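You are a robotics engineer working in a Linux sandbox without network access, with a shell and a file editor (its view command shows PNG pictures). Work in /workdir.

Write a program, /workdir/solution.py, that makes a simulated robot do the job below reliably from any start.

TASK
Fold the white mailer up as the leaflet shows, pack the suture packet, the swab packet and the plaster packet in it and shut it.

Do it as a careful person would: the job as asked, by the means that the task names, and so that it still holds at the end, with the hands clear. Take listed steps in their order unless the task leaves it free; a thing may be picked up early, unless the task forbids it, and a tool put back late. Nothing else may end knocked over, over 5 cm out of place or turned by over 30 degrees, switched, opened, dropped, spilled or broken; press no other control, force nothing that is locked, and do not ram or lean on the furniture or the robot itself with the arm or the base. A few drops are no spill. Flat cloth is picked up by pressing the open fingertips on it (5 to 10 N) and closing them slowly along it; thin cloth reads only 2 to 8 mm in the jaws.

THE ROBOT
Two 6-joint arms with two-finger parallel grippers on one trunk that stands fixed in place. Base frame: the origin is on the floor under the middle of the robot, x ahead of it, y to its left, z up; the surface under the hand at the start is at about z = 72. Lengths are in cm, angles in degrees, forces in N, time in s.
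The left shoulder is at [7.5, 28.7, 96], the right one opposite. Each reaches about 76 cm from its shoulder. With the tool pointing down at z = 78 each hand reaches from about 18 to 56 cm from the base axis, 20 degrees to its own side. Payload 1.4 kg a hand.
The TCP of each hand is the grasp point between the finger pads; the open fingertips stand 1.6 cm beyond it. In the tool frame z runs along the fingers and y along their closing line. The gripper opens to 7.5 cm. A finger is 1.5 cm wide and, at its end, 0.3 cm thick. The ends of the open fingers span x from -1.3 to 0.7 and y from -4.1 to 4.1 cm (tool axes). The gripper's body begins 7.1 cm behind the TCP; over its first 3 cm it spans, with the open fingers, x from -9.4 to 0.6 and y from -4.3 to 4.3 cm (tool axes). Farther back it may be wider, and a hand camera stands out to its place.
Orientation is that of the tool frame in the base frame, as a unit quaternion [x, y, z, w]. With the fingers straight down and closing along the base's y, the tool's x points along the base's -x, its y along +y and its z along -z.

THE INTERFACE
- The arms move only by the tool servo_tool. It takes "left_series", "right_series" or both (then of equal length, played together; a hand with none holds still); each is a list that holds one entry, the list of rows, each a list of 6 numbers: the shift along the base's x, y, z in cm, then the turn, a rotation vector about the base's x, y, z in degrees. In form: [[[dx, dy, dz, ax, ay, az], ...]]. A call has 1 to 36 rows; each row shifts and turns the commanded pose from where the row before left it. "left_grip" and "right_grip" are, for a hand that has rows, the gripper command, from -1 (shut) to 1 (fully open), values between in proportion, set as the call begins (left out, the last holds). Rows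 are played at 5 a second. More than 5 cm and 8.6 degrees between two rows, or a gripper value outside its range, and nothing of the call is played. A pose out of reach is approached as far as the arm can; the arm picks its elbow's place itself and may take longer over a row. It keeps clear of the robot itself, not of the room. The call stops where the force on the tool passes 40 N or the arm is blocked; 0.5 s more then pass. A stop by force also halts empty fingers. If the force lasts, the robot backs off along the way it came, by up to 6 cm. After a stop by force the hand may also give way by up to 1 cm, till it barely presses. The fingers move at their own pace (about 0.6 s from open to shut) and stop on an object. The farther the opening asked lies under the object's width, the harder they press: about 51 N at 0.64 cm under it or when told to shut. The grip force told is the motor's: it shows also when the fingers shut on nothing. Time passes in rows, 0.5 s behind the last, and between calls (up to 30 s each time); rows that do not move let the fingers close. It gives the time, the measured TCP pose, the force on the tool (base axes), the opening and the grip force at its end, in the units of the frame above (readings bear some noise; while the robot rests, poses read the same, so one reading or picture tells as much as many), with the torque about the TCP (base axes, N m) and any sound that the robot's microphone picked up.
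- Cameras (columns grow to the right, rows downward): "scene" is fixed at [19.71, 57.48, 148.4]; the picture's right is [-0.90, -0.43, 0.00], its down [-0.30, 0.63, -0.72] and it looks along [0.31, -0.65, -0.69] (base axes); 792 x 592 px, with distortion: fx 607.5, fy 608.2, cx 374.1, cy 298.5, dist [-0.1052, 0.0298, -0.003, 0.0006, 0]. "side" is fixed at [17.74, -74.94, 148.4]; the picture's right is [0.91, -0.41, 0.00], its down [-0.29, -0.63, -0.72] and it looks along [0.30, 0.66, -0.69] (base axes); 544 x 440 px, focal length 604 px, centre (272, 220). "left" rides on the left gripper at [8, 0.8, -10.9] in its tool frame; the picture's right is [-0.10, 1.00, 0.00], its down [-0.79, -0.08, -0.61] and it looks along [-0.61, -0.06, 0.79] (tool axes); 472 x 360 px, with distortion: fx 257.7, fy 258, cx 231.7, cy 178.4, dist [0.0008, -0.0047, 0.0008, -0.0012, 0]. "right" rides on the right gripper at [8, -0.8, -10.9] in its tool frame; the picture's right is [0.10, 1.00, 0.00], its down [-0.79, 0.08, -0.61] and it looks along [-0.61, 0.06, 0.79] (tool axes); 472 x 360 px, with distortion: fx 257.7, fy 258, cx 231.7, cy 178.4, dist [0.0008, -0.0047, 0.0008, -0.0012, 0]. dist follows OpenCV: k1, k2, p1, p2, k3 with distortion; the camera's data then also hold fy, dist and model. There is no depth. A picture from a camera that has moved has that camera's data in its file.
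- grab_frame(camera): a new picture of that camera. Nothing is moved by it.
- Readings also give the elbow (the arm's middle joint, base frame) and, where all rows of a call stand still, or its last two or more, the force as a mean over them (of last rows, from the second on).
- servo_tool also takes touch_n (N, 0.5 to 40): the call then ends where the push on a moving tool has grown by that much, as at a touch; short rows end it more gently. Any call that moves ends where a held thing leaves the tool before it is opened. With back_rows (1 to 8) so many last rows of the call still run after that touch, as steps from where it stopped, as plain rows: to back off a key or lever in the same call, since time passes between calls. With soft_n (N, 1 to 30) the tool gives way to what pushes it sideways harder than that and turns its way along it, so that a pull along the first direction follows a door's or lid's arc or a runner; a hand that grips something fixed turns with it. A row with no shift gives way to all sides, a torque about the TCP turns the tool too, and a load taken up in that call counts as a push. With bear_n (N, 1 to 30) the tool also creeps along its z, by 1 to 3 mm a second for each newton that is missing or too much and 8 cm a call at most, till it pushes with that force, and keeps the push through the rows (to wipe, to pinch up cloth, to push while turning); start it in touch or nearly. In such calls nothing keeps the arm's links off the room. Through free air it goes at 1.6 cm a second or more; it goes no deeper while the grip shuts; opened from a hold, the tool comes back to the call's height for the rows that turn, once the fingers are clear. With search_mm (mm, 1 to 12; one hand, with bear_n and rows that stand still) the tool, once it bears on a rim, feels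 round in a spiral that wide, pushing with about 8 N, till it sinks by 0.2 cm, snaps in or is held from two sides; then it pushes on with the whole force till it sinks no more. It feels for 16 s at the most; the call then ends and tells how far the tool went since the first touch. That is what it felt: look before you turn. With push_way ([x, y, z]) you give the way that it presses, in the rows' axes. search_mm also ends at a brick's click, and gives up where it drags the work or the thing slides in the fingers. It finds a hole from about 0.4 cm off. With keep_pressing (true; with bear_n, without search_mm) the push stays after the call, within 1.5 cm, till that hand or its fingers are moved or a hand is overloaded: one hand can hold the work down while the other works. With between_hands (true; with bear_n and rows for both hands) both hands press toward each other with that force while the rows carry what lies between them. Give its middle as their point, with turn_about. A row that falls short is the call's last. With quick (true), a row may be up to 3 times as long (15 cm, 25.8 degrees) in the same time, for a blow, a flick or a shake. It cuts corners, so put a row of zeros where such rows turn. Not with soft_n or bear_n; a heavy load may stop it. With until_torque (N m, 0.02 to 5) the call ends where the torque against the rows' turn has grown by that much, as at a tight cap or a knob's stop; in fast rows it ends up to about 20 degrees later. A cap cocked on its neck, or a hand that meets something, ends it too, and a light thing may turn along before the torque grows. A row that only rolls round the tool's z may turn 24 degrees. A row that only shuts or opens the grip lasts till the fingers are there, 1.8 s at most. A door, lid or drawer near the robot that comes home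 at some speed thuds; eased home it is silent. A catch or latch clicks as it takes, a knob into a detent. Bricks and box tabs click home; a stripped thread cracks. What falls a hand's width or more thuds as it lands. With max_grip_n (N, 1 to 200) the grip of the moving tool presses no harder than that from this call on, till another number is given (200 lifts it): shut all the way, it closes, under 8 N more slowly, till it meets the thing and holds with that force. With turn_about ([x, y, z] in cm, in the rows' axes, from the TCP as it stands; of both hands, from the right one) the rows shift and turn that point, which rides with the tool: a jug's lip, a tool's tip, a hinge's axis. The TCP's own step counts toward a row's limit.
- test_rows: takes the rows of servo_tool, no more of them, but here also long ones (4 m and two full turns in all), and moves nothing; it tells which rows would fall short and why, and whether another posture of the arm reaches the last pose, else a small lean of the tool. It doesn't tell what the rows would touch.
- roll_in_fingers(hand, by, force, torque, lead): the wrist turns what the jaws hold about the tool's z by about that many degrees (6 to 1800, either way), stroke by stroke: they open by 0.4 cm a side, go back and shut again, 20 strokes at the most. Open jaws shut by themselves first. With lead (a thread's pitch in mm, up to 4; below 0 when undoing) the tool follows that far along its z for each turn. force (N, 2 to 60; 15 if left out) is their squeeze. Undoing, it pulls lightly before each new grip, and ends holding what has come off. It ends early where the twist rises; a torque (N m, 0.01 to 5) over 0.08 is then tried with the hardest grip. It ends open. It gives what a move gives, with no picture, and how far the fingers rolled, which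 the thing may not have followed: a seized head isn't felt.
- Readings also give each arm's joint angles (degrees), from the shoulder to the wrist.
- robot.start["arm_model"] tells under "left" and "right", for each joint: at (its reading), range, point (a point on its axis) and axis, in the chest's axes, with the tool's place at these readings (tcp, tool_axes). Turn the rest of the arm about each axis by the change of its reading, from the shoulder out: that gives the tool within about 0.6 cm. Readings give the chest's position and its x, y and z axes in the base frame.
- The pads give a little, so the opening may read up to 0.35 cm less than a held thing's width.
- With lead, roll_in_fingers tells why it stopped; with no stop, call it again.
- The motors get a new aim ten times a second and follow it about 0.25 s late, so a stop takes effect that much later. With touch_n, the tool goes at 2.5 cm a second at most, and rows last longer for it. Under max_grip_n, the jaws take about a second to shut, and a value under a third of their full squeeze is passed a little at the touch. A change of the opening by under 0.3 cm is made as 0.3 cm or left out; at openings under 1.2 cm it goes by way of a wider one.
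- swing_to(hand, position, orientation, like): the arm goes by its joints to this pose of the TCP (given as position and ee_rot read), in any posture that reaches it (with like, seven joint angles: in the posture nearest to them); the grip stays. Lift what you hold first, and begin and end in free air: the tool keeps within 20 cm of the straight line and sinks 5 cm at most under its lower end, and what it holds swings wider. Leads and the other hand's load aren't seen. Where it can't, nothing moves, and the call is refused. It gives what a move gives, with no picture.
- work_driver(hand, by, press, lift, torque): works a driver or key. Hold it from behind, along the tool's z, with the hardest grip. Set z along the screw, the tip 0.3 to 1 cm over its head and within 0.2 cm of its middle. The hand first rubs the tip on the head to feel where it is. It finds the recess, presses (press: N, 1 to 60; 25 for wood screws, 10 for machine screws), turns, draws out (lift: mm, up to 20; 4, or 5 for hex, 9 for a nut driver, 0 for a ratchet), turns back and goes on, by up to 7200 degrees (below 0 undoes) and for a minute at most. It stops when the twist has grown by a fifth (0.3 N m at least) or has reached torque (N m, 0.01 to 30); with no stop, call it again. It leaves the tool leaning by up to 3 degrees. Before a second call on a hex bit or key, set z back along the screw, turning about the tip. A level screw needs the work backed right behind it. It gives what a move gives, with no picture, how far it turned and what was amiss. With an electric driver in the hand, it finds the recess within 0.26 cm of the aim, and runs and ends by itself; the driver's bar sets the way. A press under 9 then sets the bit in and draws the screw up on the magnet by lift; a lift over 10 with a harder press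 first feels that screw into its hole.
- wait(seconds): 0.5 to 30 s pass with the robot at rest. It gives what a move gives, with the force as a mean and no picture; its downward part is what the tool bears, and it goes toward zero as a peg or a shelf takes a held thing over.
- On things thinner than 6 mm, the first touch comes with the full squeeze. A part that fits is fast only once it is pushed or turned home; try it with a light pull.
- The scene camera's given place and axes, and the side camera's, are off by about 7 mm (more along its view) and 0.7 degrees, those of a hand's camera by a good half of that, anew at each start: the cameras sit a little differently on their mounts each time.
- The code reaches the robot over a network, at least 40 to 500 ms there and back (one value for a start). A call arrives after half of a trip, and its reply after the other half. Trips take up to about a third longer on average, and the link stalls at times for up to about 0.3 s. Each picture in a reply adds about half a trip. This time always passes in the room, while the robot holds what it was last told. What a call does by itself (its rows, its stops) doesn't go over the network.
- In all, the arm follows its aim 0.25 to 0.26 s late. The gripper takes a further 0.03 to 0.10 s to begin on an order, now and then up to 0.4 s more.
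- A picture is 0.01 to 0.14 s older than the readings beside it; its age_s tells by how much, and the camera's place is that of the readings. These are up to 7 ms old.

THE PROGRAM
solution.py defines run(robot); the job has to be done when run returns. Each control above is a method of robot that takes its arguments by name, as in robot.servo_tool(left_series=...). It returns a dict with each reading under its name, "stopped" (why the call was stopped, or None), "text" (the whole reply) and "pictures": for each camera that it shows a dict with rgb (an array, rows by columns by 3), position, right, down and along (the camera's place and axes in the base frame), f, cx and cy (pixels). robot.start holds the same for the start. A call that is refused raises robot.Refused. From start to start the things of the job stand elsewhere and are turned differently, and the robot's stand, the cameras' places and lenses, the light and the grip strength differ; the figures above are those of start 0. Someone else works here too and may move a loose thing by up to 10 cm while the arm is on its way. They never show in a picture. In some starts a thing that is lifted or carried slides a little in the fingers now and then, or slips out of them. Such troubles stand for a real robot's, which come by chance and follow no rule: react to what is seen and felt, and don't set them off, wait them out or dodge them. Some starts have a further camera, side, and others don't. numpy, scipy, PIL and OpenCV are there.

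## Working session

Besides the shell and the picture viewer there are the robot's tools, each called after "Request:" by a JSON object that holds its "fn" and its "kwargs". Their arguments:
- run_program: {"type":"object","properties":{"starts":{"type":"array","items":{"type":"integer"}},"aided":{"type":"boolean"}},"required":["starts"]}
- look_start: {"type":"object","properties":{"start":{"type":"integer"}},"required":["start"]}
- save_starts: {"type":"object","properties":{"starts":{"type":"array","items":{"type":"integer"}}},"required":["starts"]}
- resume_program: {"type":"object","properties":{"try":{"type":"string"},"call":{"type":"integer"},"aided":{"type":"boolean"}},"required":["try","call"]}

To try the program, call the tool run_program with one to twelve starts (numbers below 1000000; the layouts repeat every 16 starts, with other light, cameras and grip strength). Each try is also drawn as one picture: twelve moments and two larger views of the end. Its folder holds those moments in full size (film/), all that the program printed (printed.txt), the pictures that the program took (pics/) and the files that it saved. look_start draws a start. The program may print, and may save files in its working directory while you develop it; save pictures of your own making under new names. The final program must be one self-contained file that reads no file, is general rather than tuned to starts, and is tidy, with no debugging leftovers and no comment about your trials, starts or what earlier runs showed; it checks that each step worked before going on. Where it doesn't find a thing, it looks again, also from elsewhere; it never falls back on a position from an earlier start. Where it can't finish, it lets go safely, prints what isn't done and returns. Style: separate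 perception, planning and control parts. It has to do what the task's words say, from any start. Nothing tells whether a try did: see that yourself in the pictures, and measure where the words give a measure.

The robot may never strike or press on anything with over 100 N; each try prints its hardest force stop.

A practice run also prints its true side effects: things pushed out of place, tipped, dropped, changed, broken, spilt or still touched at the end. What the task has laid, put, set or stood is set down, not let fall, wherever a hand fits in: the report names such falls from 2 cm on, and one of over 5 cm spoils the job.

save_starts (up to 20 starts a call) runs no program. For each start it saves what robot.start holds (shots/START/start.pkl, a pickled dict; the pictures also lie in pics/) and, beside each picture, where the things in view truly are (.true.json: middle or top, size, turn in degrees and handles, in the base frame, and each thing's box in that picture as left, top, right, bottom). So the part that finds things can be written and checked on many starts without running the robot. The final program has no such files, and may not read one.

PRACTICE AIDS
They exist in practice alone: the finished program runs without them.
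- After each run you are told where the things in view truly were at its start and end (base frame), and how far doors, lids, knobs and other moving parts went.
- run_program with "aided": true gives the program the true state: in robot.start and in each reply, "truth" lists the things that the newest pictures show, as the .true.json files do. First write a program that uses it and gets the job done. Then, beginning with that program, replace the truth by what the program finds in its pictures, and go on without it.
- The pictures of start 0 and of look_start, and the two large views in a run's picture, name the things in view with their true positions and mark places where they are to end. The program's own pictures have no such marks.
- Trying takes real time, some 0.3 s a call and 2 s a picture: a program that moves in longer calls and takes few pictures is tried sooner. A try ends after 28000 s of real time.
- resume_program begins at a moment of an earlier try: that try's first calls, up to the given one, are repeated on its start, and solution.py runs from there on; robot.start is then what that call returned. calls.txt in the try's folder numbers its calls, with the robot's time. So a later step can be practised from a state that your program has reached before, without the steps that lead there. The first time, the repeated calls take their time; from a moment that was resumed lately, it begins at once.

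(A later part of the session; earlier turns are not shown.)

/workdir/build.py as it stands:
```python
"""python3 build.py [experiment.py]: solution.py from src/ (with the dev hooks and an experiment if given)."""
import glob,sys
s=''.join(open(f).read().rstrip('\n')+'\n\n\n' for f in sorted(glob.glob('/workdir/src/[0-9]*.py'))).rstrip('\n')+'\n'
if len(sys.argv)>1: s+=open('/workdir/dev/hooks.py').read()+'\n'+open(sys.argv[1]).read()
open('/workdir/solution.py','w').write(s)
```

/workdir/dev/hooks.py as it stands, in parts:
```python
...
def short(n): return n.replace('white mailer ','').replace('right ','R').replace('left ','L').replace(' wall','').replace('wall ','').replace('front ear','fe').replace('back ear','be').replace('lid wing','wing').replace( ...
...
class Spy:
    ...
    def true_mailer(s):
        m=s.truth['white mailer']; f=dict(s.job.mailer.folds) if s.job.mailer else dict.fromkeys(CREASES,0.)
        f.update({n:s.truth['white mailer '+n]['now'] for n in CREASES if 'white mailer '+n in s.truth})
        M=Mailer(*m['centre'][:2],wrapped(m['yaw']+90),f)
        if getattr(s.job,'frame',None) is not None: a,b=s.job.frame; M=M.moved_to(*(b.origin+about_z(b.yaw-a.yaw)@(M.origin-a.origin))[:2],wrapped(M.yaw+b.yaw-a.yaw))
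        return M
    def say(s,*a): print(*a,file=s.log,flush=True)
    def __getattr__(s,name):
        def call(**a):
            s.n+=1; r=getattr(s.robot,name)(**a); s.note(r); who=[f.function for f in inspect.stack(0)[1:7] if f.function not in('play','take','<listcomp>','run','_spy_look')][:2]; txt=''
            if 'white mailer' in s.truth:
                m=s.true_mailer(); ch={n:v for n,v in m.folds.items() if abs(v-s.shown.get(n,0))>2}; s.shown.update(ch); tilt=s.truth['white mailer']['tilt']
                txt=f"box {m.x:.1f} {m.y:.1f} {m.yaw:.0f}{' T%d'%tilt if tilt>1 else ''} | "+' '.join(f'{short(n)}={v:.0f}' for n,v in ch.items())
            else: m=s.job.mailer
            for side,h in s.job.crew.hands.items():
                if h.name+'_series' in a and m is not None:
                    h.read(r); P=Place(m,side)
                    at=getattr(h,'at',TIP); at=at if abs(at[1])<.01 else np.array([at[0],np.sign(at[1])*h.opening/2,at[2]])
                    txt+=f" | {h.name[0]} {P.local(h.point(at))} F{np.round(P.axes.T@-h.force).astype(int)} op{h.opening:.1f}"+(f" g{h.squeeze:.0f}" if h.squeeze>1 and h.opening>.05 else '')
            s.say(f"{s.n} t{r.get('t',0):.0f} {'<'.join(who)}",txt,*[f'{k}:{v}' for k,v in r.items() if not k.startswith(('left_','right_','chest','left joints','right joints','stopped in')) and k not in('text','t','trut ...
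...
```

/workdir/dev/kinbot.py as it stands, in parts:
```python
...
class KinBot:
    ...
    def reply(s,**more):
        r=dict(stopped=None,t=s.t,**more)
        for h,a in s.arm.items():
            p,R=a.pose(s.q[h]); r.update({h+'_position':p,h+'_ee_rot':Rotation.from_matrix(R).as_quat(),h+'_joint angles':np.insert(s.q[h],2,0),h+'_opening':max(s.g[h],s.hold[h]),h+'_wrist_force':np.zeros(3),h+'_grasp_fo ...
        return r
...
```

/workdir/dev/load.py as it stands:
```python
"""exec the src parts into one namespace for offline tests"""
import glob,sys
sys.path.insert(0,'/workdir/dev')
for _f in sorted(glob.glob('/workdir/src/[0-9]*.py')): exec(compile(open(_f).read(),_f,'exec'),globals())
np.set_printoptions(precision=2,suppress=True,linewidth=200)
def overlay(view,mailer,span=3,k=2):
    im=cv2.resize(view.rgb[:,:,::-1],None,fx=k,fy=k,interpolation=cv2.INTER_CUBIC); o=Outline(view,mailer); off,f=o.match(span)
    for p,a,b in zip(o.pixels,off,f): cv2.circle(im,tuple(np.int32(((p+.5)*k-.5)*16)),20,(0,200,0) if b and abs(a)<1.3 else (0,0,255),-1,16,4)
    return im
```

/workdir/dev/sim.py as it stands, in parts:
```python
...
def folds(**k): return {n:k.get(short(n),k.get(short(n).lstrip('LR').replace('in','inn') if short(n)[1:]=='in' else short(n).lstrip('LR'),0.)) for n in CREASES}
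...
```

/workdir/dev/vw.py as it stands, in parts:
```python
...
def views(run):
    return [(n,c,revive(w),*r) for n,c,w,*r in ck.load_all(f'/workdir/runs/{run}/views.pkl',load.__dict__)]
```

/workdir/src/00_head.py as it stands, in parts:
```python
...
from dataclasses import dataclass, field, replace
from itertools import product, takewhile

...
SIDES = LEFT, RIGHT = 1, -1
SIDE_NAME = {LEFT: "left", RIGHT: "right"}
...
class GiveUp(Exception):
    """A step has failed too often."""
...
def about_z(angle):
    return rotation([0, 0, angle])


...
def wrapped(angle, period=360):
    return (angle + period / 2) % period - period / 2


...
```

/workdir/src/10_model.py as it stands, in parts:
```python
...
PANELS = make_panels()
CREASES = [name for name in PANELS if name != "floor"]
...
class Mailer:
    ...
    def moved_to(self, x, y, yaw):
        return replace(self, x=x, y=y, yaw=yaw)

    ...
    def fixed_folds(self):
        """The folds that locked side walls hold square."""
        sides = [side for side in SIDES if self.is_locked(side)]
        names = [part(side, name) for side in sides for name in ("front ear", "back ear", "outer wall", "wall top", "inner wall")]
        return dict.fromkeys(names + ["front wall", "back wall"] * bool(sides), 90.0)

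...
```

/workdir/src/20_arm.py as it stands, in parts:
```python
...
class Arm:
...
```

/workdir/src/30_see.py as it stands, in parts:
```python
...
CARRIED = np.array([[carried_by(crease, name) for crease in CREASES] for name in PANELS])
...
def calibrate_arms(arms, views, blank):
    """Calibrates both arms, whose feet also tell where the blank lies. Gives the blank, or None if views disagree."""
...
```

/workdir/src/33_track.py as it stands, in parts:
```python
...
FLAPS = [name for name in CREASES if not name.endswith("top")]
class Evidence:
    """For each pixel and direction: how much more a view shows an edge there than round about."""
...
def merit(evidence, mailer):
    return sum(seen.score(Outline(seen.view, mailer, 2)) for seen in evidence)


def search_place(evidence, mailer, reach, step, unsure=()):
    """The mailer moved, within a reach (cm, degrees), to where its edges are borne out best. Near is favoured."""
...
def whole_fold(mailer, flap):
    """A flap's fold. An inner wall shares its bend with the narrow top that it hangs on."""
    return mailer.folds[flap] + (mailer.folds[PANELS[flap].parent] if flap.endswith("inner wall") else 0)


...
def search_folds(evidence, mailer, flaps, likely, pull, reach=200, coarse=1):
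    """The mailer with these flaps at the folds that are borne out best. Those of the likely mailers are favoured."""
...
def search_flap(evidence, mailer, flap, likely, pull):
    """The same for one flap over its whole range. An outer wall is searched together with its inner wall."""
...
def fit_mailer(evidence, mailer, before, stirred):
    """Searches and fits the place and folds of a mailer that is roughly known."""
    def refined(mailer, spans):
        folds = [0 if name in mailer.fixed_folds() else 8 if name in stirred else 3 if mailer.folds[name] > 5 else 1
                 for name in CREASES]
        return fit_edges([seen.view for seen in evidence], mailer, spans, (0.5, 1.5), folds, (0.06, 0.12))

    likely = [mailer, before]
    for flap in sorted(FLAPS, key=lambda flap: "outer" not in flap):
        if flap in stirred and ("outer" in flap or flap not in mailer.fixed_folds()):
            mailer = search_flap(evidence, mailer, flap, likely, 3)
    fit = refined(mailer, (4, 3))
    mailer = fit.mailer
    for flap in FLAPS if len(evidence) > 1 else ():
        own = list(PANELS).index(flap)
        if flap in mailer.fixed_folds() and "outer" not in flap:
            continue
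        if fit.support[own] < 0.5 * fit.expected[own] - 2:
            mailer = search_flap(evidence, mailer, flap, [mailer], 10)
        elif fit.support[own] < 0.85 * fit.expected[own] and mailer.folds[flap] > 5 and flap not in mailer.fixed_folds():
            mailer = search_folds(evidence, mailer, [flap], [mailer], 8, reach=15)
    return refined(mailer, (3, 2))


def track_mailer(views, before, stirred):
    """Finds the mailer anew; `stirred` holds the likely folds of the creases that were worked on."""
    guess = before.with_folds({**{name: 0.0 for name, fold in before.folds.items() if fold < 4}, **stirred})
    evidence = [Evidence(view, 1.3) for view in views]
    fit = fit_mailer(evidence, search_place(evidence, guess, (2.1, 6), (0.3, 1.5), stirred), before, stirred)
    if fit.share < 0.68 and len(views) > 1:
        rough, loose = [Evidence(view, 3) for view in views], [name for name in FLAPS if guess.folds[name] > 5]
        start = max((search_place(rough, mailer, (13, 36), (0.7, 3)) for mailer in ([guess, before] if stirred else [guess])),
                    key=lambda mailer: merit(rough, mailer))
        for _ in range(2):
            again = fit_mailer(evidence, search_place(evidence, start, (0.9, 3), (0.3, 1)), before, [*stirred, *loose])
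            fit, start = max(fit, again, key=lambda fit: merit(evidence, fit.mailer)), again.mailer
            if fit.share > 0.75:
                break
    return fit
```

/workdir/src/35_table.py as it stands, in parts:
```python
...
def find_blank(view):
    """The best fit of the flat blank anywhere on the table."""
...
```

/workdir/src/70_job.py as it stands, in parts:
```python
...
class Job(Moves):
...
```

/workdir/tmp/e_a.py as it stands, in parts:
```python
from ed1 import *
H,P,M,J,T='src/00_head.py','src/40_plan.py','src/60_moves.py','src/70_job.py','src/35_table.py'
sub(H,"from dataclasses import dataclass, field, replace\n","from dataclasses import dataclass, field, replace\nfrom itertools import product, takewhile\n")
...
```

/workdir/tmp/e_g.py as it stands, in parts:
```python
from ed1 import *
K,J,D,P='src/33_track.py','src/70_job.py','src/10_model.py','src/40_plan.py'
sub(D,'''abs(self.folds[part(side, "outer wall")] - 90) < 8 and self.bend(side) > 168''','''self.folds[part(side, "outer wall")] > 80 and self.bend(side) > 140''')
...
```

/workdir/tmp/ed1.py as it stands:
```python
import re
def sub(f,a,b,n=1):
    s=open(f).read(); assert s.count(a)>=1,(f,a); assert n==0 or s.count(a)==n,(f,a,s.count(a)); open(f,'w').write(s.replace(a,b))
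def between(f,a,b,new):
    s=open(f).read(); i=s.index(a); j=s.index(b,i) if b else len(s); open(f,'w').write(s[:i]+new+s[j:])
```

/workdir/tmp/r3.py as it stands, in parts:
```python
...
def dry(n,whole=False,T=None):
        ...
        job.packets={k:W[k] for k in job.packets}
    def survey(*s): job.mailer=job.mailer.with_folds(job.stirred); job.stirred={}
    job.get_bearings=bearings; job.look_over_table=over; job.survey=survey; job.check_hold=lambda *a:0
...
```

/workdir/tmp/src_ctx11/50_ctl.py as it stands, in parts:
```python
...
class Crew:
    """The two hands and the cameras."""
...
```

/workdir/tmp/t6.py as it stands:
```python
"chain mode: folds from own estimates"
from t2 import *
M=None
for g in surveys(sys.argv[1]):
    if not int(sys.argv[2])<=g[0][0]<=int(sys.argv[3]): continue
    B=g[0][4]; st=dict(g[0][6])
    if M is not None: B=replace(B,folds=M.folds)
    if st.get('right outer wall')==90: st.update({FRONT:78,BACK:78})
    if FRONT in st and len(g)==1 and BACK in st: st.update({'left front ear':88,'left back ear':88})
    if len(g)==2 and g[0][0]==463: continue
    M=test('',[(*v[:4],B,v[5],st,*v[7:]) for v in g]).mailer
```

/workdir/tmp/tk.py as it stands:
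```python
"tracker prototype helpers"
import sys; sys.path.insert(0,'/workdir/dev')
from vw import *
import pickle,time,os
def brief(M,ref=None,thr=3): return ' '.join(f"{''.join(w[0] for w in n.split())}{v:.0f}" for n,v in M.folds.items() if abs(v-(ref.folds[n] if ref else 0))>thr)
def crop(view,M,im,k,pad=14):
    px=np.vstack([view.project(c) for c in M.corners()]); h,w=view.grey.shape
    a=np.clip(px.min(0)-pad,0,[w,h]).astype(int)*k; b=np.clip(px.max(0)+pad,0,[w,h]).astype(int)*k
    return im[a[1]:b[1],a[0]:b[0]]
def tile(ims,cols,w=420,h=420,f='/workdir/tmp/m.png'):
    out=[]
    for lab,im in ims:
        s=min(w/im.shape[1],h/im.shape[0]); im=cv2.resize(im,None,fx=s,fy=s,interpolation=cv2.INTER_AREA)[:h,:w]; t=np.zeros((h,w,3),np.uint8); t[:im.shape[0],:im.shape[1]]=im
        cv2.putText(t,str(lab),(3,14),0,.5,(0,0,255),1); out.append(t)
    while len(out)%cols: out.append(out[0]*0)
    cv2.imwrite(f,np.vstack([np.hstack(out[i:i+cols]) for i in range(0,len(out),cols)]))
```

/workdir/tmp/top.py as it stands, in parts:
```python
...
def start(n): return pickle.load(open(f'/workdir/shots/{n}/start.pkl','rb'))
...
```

View /workdir/tmp/m.png

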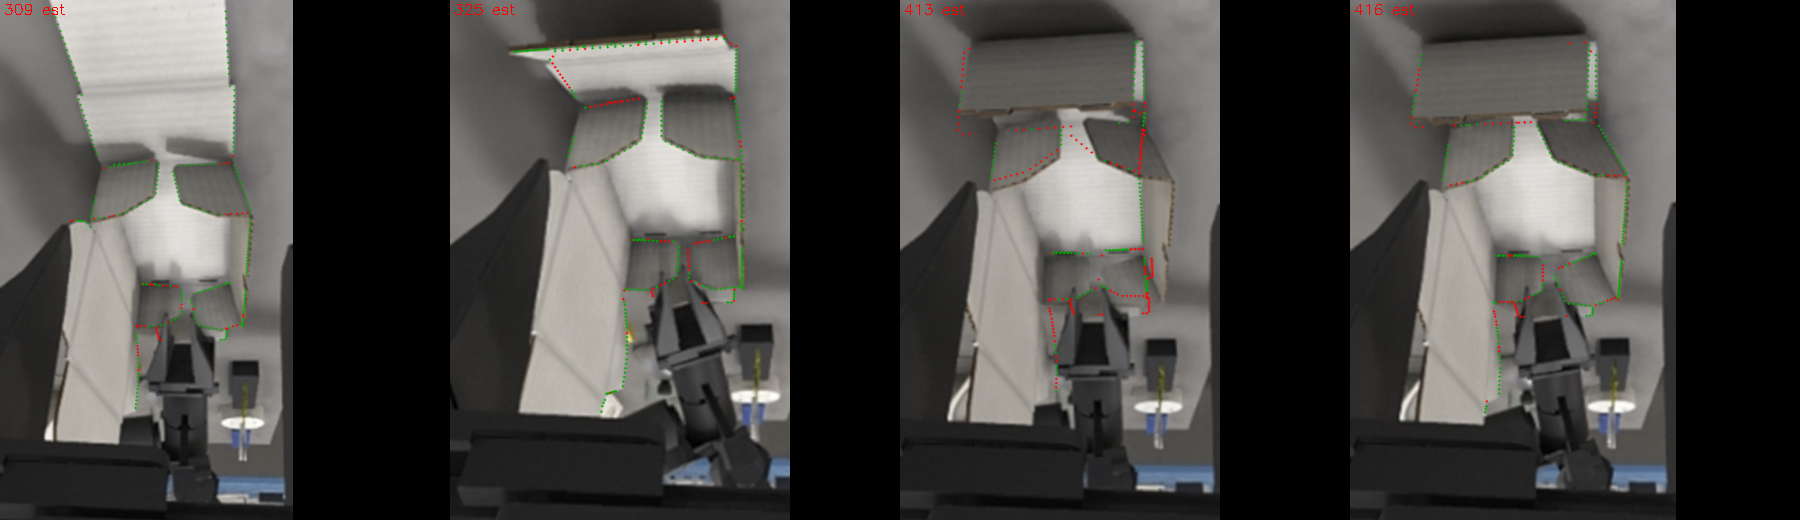

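```bash
cd /workdir; cat > tmp/e_h.py <<'EOF'
from ed1 import *
K='src/33_track.py'
between(K,"    evidence = [Evidence(view, 1.3) for view in views]\n    fit =",None,'''    evidence, fits = [Evidence(view, 1.3) for view in views], []

    def beginnings():
        yield search_place(evidence, guess, (2.1, 6), (0.3, 1.5), stirred), stirred
        yield guess, stirred
        if len(views) > 1:
            rough, loose = [Evidence(view, 3) for view in views], [name for name in FLAPS if guess.folds[name] > 5]
            far = max((search_place(rough, mailer, (13, 36), (0.7, 3)) for mailer in [guess] + [before] * bool(stirred)),
                      key=lambda mailer: merit(rough, mailer))
            yield search_place(evidence, far, (0.9, 3), (0.3, 1)), stirred
            for _ in range(2):
                yield search_place(evidence, fits[0].mailer, (0.9, 3), (0.3, 1)), [*stirred, *loose]

    for mailer, unsure in beginnings():
        fits.append(fit_mailer(evidence, mailer, before, unsure))
        fits.sort(key=lambda fit: -merit(evidence, fit.mailer))
        if fits[0].share > 0.7:
            break
    return fits[0]
''')
sub(K,"mailer = search_flap(evidence, mailer, flap, likely, 3)","mailer = search_flap(evidence, mailer, flap, likely, 5)")
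EOF
PYTHONPATH=tmp python3 tmp/e_h.py
cat > dev/e8.py <<'EOF'
import time
_track=track_mailer
def track_mailer(views,before,stirred):
    t=time.process_time(); fit=_track(views,before,stirred); track_mailer.last=f'{len(views)}v {time.process_time()-t:.1f}s {fit.share:.2f}/{fit.expected.sum():.0f}'; return fit
_survey=Job.survey
OVERRIDE=True
def _checked_survey(self,*sides):
    spy=self.crew.robot; lost=None
    try: _survey(self,*sides)
    except Trouble as e: lost=e
    if not spy.truth:
        spy.say(spy.n,'SEEN',track_mailer.last,self.mailer.pose,*[f'{short(n)}={v:.0f}' for n,v in self.mailer.folds.items() if abs(v)>3],'LOST' if lost else '')
        if lost: raise lost
        return
    T,M,ages=spy.true_mailer(),self.mailer,spy.ages(); d=(M.origin-T.origin)@about_z(T.yaw); dy=wrapped(M.yaw-T.yaw)
    far=SIDE_NAME[-sides[0]] if len(sides)==1 else '#'
    err={n:whole_fold(M,n)-whole_fold(T,n) for n in FLAPS if ages[n]<len(sides) and not n.startswith(far)}
    wrong=[n for n,e in err.items() if abs(e)>15]; off=np.linalg.norm(d)>.9 or abs(dy)>3.5
    spy.say(spy.n,'SEEN',track_mailer.last,f'd {d[0]:.2f} {d[1]:.2f} {dy:.1f}',*[f'{short(n)}{whole_fold(T,n):.0f}{e:+.0f}' for n,e in err.items() if abs(e)>3.5],'WRONG' if wrong or off else '','LOST' if lost else '')
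    if OVERRIDE and (wrong or off or lost):
        self.mailer=replace(T,folds={n:T.folds[n] if ages[n]<len(sides) else M.folds[n] for n in CREASES}); self.stirred={}
    elif lost: raise lost
Job.survey=_checked_survey
EOF
python3 build.py dev/e8.py; cd tmp; (python3 t6.py 049_start1 388 420 > o1.txt; python3 t6.py 049_start4 0 200 >>o1.txt;  python3 t6.py 049_start14 0 200 >>o1.txt )& (cat > c1.py <<'EOF'
"calibration regression on logged calibration views"
from tk import *
from top import start
for n in (1,4,11,14):
    vs=views(f'049_start{n}'); st=start(n); blank=find_blank(vs[0][2]); T=vs[0][3]
    hv=[[v[2] for v in vs if v[1]==s][:8] for s in SIDES]; arms=[Arm(st,s) for s in SIDES]; t=time.time()
    M=calibrate_arms(arms,hv,blank); print(n,blank.pose-T.pose,M and M.pose-T.pose,f'{time.time()-t:.1f}s',arms[0].errors[:6],arms[1].errors[:6])
EOF
python3 c1.py > o2.txt; grep -h -A2 BEARINGS ../runs/049_start{1,4,11,14}/log.txt | cut -c1-60 >> o2.txt); wait; cat o1.txt o2.txt
```

```text
388 LR 75.3s 0.37/545 d 1.87 -4.15 5.1 mv 5.1 8 | fw69+11? bw64+11? lfe84-13 liw14-5 rfe64+15? row12+77? riw69-31 rlw0-3
392 LR 7.4s 0.82/746 d -0.10 0.12 -0.3 mv 0.0 0 | riw69-7
403 LR 1.9s 0.88/835 d 0.02 0.04 0.5 mv 0.4 1 | 
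413 R 2.1s 0.49/290 d -0.42 -0.40 2.3 mv 0.3 -1 | fw72+23
416 R 2.2s 0.70/290 d 0.09 0.23 0.3 mv 0.0 0 | row13-4? riw69-6?
419 R 1.2s 0.81/301 d 0.09 0.33 0.0 mv 0.0 0 | lbe80+3
89 LR 1.2s 0.99/562 d -0.17 0.02 -0.0 mv 0.0 0 | 
101 LR 27.9s 0.63/534 d -0.17 0.15 -179.3 mv 10.4 159 | l0+30 tf0+7
104 LR 2.3s 0.72/702 d -0.04 0.07 0.6 mv 0.0 0 | l0+32 tf0+11 llw0-4
118 LR 2.3s 0.73/705 d -0.13 0.09 0.7 mv 0.0 0 | l0+32 tf0+14 llw0-3 rlw0-3
121 LR 1.8s 0.78/705 d -0.12 0.18 0.7 mv 0.0 0 | bw-0-4 l0+34 tf0+13 llw0-3 rlw0-3
133 LR 28.6s 0.72/601 d -0.13 0.01 -179.2 mv 12.2 153 | l0+42 tf0+4
136 LR 2.2s 0.82/669 d -0.16 0.04 0.8 mv 0.0 0 | l0+55 llw0+5
148 LR 25.5s 0.70/636 d -0.11 0.04 -179.6 mv 10.2 145 | l0+52 llw0+8 rlw0-3?
75 LR 1.0s 0.96/519 d -0.10 -0.09 0.0 mv 0.0 0 | 
87 LR 39.1s 0.18/431 d 8.90 -3.05 -89.2 mv 4.5 -118 | rfe0+5? riw0+9?
90 LR 1.1s 0.99/558 d -0.11 -0.09 0.4 mv 0.0 0 | rfe0+3?
101 LR 54.0s 0.20/399 d 19.51 1.62 -94.8 mv 7.6 -124 | tf0-3
104 LR 1.1s 0.99/561 d -0.13 -0.08 0.0 mv 0.0 0 | 
119 LR 50.9s 0.18/415 d 19.97 1.81 -95.0 mv 7.5 -123 | tf-0-3 rfe0+11? rbe0-3 rlw0-3
122 LR 1.5s 0.99/546 d -0.20 -0.16 0.4 mv 0.0 0 | 
138 LR 65.3s 0.24/463 d 8.97 -3.29 -90.9 mv 9.0 -121 | fw0-3 l0-3 lbe0-4 low0-4 liw-0-5
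51 BEARINGS off [-0.3 -0.1 -0.1] station [36.  0.  0.] ['sce
cal [-0.2  1.1 -0.3  0.7 -0.6 -2.5 -0.3  0.1  0.2 -0.3  0.1 
cal [ 0.1  0.5 -0.1  2.1  0.2  0.1 -0.3 -0.   0.1 -0.3  0.1 
--
51 BEARINGS off [-1.4 -0.6 -0.8] station [36.  0.  0.] ['sce
cal [-0.2  0.3  0.2  2.6 -2.8  3.   0.   0.3 -0.2  0.1 -0.1 
cal [-0.1  0.6  0.2  2.5  0.9 -1.  -0.2 -0.1  0.4  0.   0.3 
--
51 BEARINGS off [-0.6  0.1 -0.2] station [41.9  0.   0. ] ['
cal [ 0.   0.4  1.5  0.4 -0.5  1.3 -0.2 -0.9  0.2 -0.1  0.2 
cal [ 0.1  0.6 -0.7  1.6 -0.1  1.9  0.2  0.  -0.5 -0.2  0.2 
--
51 BEARINGS off [-0.5 -0.6 -1.1] station [43.  0.  0.] ['sce
cal [ 0.8  0.1 -0.1  1.4  2.2  2.9  0.1 -0.3  0.2 -0.6 -0.1 
cal [-0.5  1.  -0.7  1.6  0.1 -4.2 -0.4 -0.5 -0.2 -0.4 -0.4 Traceback (most recent call last):
  File "/workdir/tmp/c1.py", line 7, in <module>
    M=calibrate_arms(arms,hv,blank); print(n,blank.pose-T.pose,M and M.pose-T.pose,f'{time.time()-t:.1f}s',arms[0].errors[:6],arms[1].errors[:6])
  File "/workdir/src/30_see.py", line 256, in calibrate_arms
    calibrate_arm(arm, own, blank)
    ~~~~~~~~~~~~~^^^^^^^^^^^^^^^^^
  File "/workdir/src/30_see.py", line 244, in calibrate_arm
    aim_roughly(view, blank)
    ~~~~~~~~~~~^^^^^^^^^^^^^
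  File "/workdir/src/30_see.py", line 221, in aim_roughly
    outline = Outline(view, mailer)
  File "/workdir/src/30_see.py", line 110, in __init__
    frames = mailer.panel_frames()
             ^^^^^^^^^^^^^^^^^^^
AttributeError: 'Fit' object has no attribute 'panel_frames'
```

```bash
cd /workdir; cat > tmp/e_i.py <<'EOF'
from ed1 import *
K='src/33_track.py'
between(K,"            far = max((search_place(rough","    for mailer, unsure in beginnings",'''            far = [search_place(rough, mailer, (13, 36), (0.7, 3)) for mailer in [guess] + [before] * bool(stirred)]
            if guess.folds["back wall"] < 20:
                far += [guess.moved_to(*find_blank(view).mailer.pose) for view in views]
            yield search_place(evidence, max(far, key=partial(merit, rough)), (0.9, 3), (0.3, 1)), [*stirred, *loose]
            yield search_place(evidence, fits[0].mailer, (0.9, 3), (0.3, 1)), [*stirred, *loose]

''')
between(K,"        own = list(PANELS).index(flap)","    return refined(mailer, (3, 2))",'''        own, carried = np.array(list(PANELS)) == flap, CARRIED[:, CREASES.index(flap)]
        found = min((fit.support[panels].sum() + 3) / (fit.expected[panels].sum() + 1) for panels in (own, carried))
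        if flap not in mailer.fixed_folds():
            if found < 0.55:
                mailer = search_flap(evidence, mailer, flap, [mailer], 10)
            elif found < 0.85 and mailer.folds[flap] > 5:
                mailer = search_folds(evidence, mailer, [flap], [mailer], 8, reach=15)
        elif found < 0.4 and "outer" in flap:
            mailer = search_flap(evidence, mailer, flap, [mailer], 10)
''')
sub('src/00_head.py',"from itertools","from functools import partial\nfrom itertools")
EOF
PYTHONPATH=tmp python3 tmp/e_i.py; python3 build.py dev/e8.py; cd tmp; sed -i 's/blank=find_blank(vs\[0\]\[2\])/blank=find_blank(vs[0][2]).mailer/' c1.py; (python3 t6.py 049_start1 340 404 > o1.txt; python3 t6.py 049_start14 0 91 >>o1.txt )& python3 c1.py > o2.txt; wait; cat o1.txt o2.txt
```

```text
349 LR 6.4s 0.82/655 d -0.03 0.05 0.2 mv 0.1 1 | bw88-11? rfe78+4 rbe79+6 row50+4 riw70+7
359 R 2.7s 0.68/321 d 0.07 0.18 0.4 mv 0.2 0 | lfe82+8 lbe82+5 rfe78+4? rbe79+7? riw70+7?
362 R 2.2s 0.63/300 d -0.00 0.09 0.3 mv 0.0 0 | lfe83+10 rfe78+4? rbe79+7? riw70+7?
388 LR 62.7s 0.89/644 d -0.01 0.17 -0.3 mv 5.1 8 | 
392 LR 2.2s 0.89/745 d -0.01 0.13 -0.2 mv 0.0 0 | 
403 LR 2.5s 0.88/836 d 0.02 0.04 0.5 mv 0.4 1 | 
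75 LR 1.0s 0.96/519 d -0.10 -0.09 0.0 mv 0.0 0 | 
87 LR 26.1s 0.99/503 d -0.11 -0.07 0.5 mv 4.5 -118 | 
90 LR 0.9s 0.99/562 d -0.12 -0.08 0.4 mv 0.0 0 | 
1 [ 0.97 -0.05 -0.48] [-0.42 -0.3  -0.48] 10.8s [-0.03  1.09 -0.32  0.71 -0.62 -2.49] [-0.12  0.51 -0.08  2.14  0.23  0.05]
4 [-0.7   2.86 -0.08] [-1.23 -0.05 -0.08] 17.3s [-0.55  0.36  0.23  2.55 -2.83  3.04] [ 0.21  0.63  0.24  2.52  0.91 -0.97]
11 [ 0.29 -2.65  0.84] [-0.44  0.74  0.84] 16.9s [-0.49  0.39  1.55  0.44 -0.53  1.35] [ 0.62  0.56 -0.71  1.61 -0.05  1.86]
14 [-1.27  1.11 -1.07] [-0.51 -0.63 -1.07] 13.7s [0.79 0.19 0.06 1.22 2.23 2.82] [-0.5   0.98 -0.56  1.47  0.1  -4.29]
```

```bash
cd /workdir; cat >> dev/e8.py <<'EOF'
_take=Crew.take
def _timed_take(self,reply):
    if reply.get('t',0)>1750 and not getattr(self,'late',0): self.late=1; raise GiveUp('dev time limit')
    return _take(self,reply)
Crew.take=_timed_take
EOF
python3 build.py dev/e8.py; python3 -c "import solution"; cd tmp; timeout 300 python3 r3.py 3 w
```

```text
folding a wing in: the right hand can't reach [51. -2. 96.]
folding a wing in: the right hand can't reach [51. -2. 96.]
folding a wing in: the right hand can't reach [51. -2. 96.]
folding a wing in: the right hand can't reach [51. -2. 96.]
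3 t810 x41 p13 swa->56,34 pin1,5.5,90,20 slide1>0 slide1>0 p13 p13 p13 FAIL folding a wing in {('lock_side_wall', 'fb3', 'fa3'): 1.3, ('lock_side_wall', 'fb2', 'fb3'): 1.3, ('lock_side_wall', 'fb2', 'fa2'): 1.4} box 9 ()
```

```bash
cd /workdir/tmp; sed -i 's/job.mailer=job.mailer.with_folds(job.stirred); job.stirred={}/job.mailer=refolded(job.mailer.with_folds(job.stirred),{}); job.stirred={}/' r3.py; timeout 300 python3 r3.py 3 w
```

```text
3 t1004 x41 p13 swa->56,34 pin1,5.5,90,20 slide1>0 slide1>0 p13 p13 p13 {('lock_side_wall', 'fb3', 'fa3'): 1.3, ('lock_side_wall', 'fb2', 'fb3'): 1.3, ('lock_side_wall', 'fb2', 'fa2'): 1.4} box 9 ()
```

Request:
{"fn": "run_program", "kwargs": {"starts": [16,17,18,20,21,22,24,25,27,28,29,30], "aided": true}}

```text
start 16: the program ran to its end; ended at 1209 s after 470 calls; force stops 1, the hardest at 40 N; side effects: none; picture: runs/050_start16/film.png
truly, at the start (base frame, cm): white mailer middle [43.9, -9.8, 72.1], turned -96.0 degrees; suture packet middle [37.3, 21.8, 72.8], turned -168.0 degrees; white mailer inside top [44.3, -9.9, 72.3], turned -96.0 degrees; swab packet middle [52.5, 19.5, 72.8], turned -168.0 degrees; plaster packet middle [55.4, -38.9, 72.8], turned -78.0 degrees; white mailer right outer wall middle [42.5, -22.3, 72.1], turned to -0.0 degrees (shut 90.0, open 0.0); white mailer right wall top middle [42.1, -25.7, 72.1], turned to 0.0 degrees (shut 90.0, open 0.0); white mailer right front ear middle [34.3, -20.2, 72.1], turned to -0.0 degrees (shut 90.0, open 0.0); white mailer left front ear middle [36.9, 2.4, 72.1], turned to -0.0 degrees (shut 90.0, open 0.0); white mailer right inner wall middle [41.8, -29.1, 72.1], turned to 0.0 degrees (shut 90.0, open 0.0); white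 mailer right back ear middle [51.0, -22.1, 72.1], turned to 0.0 degrees (shut 90.0, open 0.0); white mailer left wall top middle [45.7, 6.1, 72.1], turned to 0.0 degrees (shut 90.0, open 0.0); white mailer left inner wall middle [46.1, 9.5, 72.1], turned to 0.0 degrees (shut 90.0, open 0.0); white mailer front wall middle [35.5, -8.9, 72.1], turned to 0.0 degrees (shut 90.0, open 0.0); white mailer left outer wall middle [45.4, 2.6, 72.1], turned to -0.0 degrees (shut 90.0, open 0.0); white mailer back wall middle [52.5, -10.8, 72.1], turned to -0.0 degrees (shut 90.0, open 0.0)
truly, at the end (base frame, cm): white mailer middle [40.8, 0.1, 72.1], turned -90.0 degrees; suture packet middle [42.5, 0.4, 74.7], turned 93.0 degrees; white mailer inside top [41.2, 0.1, 72.3], turned -90.0 degrees; swab packet middle [43.1, 0.1, 76.3], turned 89.0 degrees; plaster packet middle [42.7, -0.6, 73.1], turned 91.0 degrees; suture hank middle [38.8, 41.3, 75.7], turned -90.0 degrees; suture hank middle [38.8, 44.4, 75.7], turned -90.0 degrees; suture hank middle [38.9, 47.4, 75.7], turned -90.0 degrees; suture hank middle [38.9, 50.4, 75.7], turned -90.0 degrees; hank block middle [38.9, 48.8, 73.4], turned -90.0 degrees; suture hank middle [38.9, 53.4, 75.7], turned -90.0 degrees; white mailer right wall top middle [40.8, -8.9, 78.5], turned to 84.6 degrees (shut 90.0, open 0.0); white mailer left wall top middle [40.8, 9.1, 78.5], turned to 79.2 degrees (shut 90.0, open 0.0); suture hank middle [38.9, 56.4, 75.7], turned -90.0 degrees; white mailer right front ear middle [37.7, -8.9, 75.2], turned to 89.5 degrees (shut 90.0, open 0.0); white mailer left front ear middle [37.8, 9.1, 75.2], turned to 89.5 degrees (shut 90.0, open 0.0)
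truly, parts that move: white mailer right outer wall turns from 90 (shut) to 0 (open) degrees: -0 at the start, -3.1 to 90.5 on the way, 89.6 at the end; white mailer right wall top turns from 90 (shut) to 0 (open) degrees: 0 at the start, -5.3 to 84.6 on the way, 84.6 at the end; white mailer right front ear turns from 90 (shut) to 0 (open) degrees: -0 at the start, -0 to 147 on the way, 89.5 at the end; white mailer left front ear turns from 90 (shut) to 0 (open) degrees: -0 at the start, -0 to 147.4 on the way, 89.5 at the end; white mailer right inner wall turns from 90 (shut) to 0 (open) degrees: 0 at the start, 0 to 107.7 on the way, 94.7 at the end; white mailer right back ear turns from 90 (shut) to 0 (open) degrees: 0 at the start, -10.5 to 145.3 on the way, 89.5 at the end; white mailer left wall top turns from 90 (shut) to 0 (open) degrees: 0 at the start, -5.4 to 80.3 on the way, 79.2 at the end; white mailer left inner wall turns from 90 (shut) to 0 (open) degrees: 0 at the start, 0 to 108.9 on the way, 100 at the end
locking a side wall: the walls don't come square
locking a side wall: stopped in row 7 (right hand): the force on the tool passed its limit at 40 N (the readings are from after the stop); the commanded pose is now the measured one
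folding a wing in: the right hand can't reach [48. -3. 99.]
DONE

start 17: the program ran to its end; ended at 1461 s after 528 calls; force stops 0; side effects: none; picture: runs/050_start17/film.png
truly, at the start (base frame, cm): white mailer middle [38.6, -18.8, 72.1], turned -83.0 degrees; suture packet middle [59.6, 19.8, 72.8], turned -78.0 degrees; white mailer inside top [39.0, -18.8, 72.3], turned -83.0 degrees; swab packet middle [58.6, 2.9, 72.8], turned 59.0 degrees; plaster packet middle [53.3, -44.8, 72.8], turned -49.0 degrees; suture hank middle [33.8, 45.1, 75.7], turned -90.0 degrees; suture hank middle [33.8, 42.1, 75.7], turned -90.0 degrees; suture hank middle [33.8, 48.1, 75.7], turned -90.0 degrees; suture hank middle [33.8, 39.1, 75.7], turned -90.0 degrees; suture hank middle [33.8, 51.1, 75.7], turned -90.0 degrees; suture hank middle [33.8, 36.1, 75.7], turned -90.0 degrees; hank block middle [33.8, 43.5, 73.4], turned -90.0 degrees; domed lid middle [48.3, 45.0, 75.5], turned -90.0 degrees; white mailer right outer wall middle [40.1, -31.2, 72.1], turned to -0.0 degrees (shut 90.0, open 0.0); white mailer right front ear middle [31.6, -31.1, 72.1], turned to -0.0 degrees (shut 90.0, open 0.0); white mailer right wall top middle [40.5, -34.7, 72.1], turned to 0.0 degrees (shut 90.0, open 0.0)
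truly, at the end (base frame, cm): white mailer middle [42.7, -0.7, 72.1], turned -92.0 degrees; suture packet middle [44.4, -0.4, 74.7], turned -91.0 degrees; white mailer inside top [43.1, -0.7, 72.3], turned -92.0 degrees; swab packet middle [44.2, -0.4, 76.3], turned -92.0 degrees; plaster packet middle [44.5, -0.9, 73.1], turned 89.0 degrees; suture hank middle [33.8, 36.1, 75.7], turned -90.0 degrees; hank block middle [33.8, 43.5, 73.4], turned -90.0 degrees; white mailer right lid wing middle [49.4, -11.4, 83.6], turned to 0.0 degrees (shut 90.0, open 0.0); domed lid middle [48.3, 45.0, 75.5], turned -90.0 degrees; white mailer right wall top middle [42.5, -9.7, 78.5], turned to 77.1 degrees (shut 90.0, open 0.0); white mailer right front ear middle [39.1, -9.6, 75.4], turned to 89.4 degrees (shut 90.0, open 0.0); white mailer right outer wall middle [42.5, -10.1, 75.3], turned to 89.6 degrees (shut 90.0, open 0.0); white mailer left lid wing middle [50.0, 9.6, 83.6], turned to 0.4 degrees (shut 90.0, open 0.0); white mailer left wall top middle [43.0, 8.3, 78.5], turned to 75.1 degrees (shut 90.0, open 0.0); white mailer right inner wall middle [42.5, -9.4, 75.5], turned to 102.1 degrees (shut 90.0, open 0.0); white mailer left front ear middle [39.6, 8.4, 75.4], turned to 89.4 degrees (shut 90.0, open 0.0)
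truly, parts that move: white mailer right outer wall turns from 90 (shut) to 0 (open) degrees: -0 at the start, -2.8 to 90.4 on the way, 89.6 at the end; white mailer right front ear turns from 90 (shut) to 0 (open) degrees: -0 at the start, -1.7 to 147.8 on the way, 89.4 at the end; white mailer right wall top turns from 90 (shut) to 0 (open) degrees: 0 at the start, -5.4 to 79.5 on the way, 77.1 at the end; white mailer right inner wall turns from 90 (shut) to 0 (open) degrees: 0 at the start, 0 to 110.8 on the way, 102.1 at the end; white mailer left inner wall turns from 90 (shut) to 0 (open) degrees: 0 at the start, 0 to 111.3 on the way, 104 at the end; white mailer left wall top turns from 90 (shut) to 0 (open) degrees: 0 at the start, -5.4 to 79.3 on the way, 75.1 at the end; white mailer left outer wall turns from 90 (shut) to 0 (open) degrees: -0 at the start, -1.6 to 90.7 on the way, 89.7 at the end; white mailer left back ear turns from 90 (shut) to 0 (open) degrees: 0 at the start, -11.5 to 137.7 on the way, 89.4 at the end
locking a side wall: the walls don't come square
locking a side wall: the walls don't come square
folding a wing in: the tuck flap is not between the fingers
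folding a wing in: the tuck flap is not between the fingers
folding a wing in: the tuck flap is not between the fingers
folding a wing in: the tuck flap is not between the fingers
GAVE UP folding a wing in

start 18: the program ran to its end; ended at 1033 s after 381 calls; force stops 0; side effects: none; picture: runs/050_start18/film.png
truly, at the start (base frame, cm): white mailer middle [34.4, 11.7, 72.1], turned -78.0 degrees; suture packet middle [40.5, 43.8, 72.8], turned 6.0 degrees; white mailer inside top [34.8, 11.7, 72.3], turned -78.0 degrees; swab packet middle [51.6, 38.7, 72.8], turned -119.0 degrees; plaster packet middle [37.2, -29.3, 72.8], turned -15.0 degrees; white mailer right front ear middle [28.6, -1.2, 72.1], turned to -0.0 degrees (shut 90.0, open 0.0); white mailer front wall middle [26.1, 9.9, 72.1], turned to -0.0 degrees (shut 90.0, open 0.0); white mailer right outer wall middle [37.0, -0.6, 72.1], turned to -0.0 degrees (shut 90.0, open 0.0); white mailer right wall top middle [37.8, -4.0, 72.1], turned to 0.0 degrees (shut 90.0, open 0.0); white mailer right inner wall middle [38.5, -7.3, 72.1], turned to 0.0 degrees (shut 90.0, open 0.0); white mailer left wall top middle [31.1, 27.3, 72.1], turned to 0.0 degrees (shut 90.0, open 0.0); white mailer left outer wall middle [31.8, 23.9, 72.1], turned to -0.0 degrees (shut 90.0, open 0.0); white mailer right back ear middle [45.0, 2.3, 72.1], turned to 0.0 degrees (shut 90.0, open 0.0); white mailer left inner wall middle [30.3, 30.6, 72.1], turned to 0.0 degrees (shut 90.0, open 0.0); white mailer left front ear middle [23.8, 21.0, 72.1], turned to -0.0 degrees (shut 90.0, open 0.0); white mailer back wall middle [42.8, 13.5, 72.1], turned to -0.0 degrees (shut 90.0, open 0.0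)
truly, at the end (base frame, cm): white mailer middle [41.8, -0.5, 72.1], turned -92.0 degrees; suture packet middle [40.5, 43.8, 72.8], turned 6.0 degrees; white mailer inside top [42.2, -0.5, 72.3], turned -92.0 degrees; swab packet middle [51.6, 38.7, 72.8], turned -119.0 degrees; plaster packet middle [36.5, -34.3, 72.8], turned 0.0 degrees; suture hank middle [33.8, 51.1, 75.7], turned -90.0 degrees; white mailer right wall top middle [41.2, -14.0, 77.2], turned to 43.6 degrees (shut 90.0, open 0.0); suture hank middle [33.8, 54.1, 75.7], turned -90.0 degrees; white mailer right inner wall middle [41.3, -11.1, 78.7], turned to 65.7 degrees (shut 90.0, open 0.0); white mailer left inner wall middle [42.6, 18.9, 72.8], turned to 14.1 degrees (shut 90.0, open 0.0); suture hank middle [33.8, 57.1, 75.7], turned -90.0 degrees; white mailer right lid wing middle [49.3, -11.3, 83.4], turned to 0.1 degrees (shut 90.0, open 0.0); white mailer right front ear middle [37.5, -9.7, 75.6], turned to 80.2 degrees (shut 90.0, open 0.0); white mailer left front ear middle [38.3, 9.2, 75.6], turned to 78.3 degrees (shut 90.0, open 0.0); white mailer right outer wall middle [41.3, -11.9, 74.5], turned to 47.7 degrees (shut 90.0, open 0.0); white mailer left wall top middle [42.5, 15.5, 72.2], turned to -1.2 degrees (shut 90.0, open 0.0)
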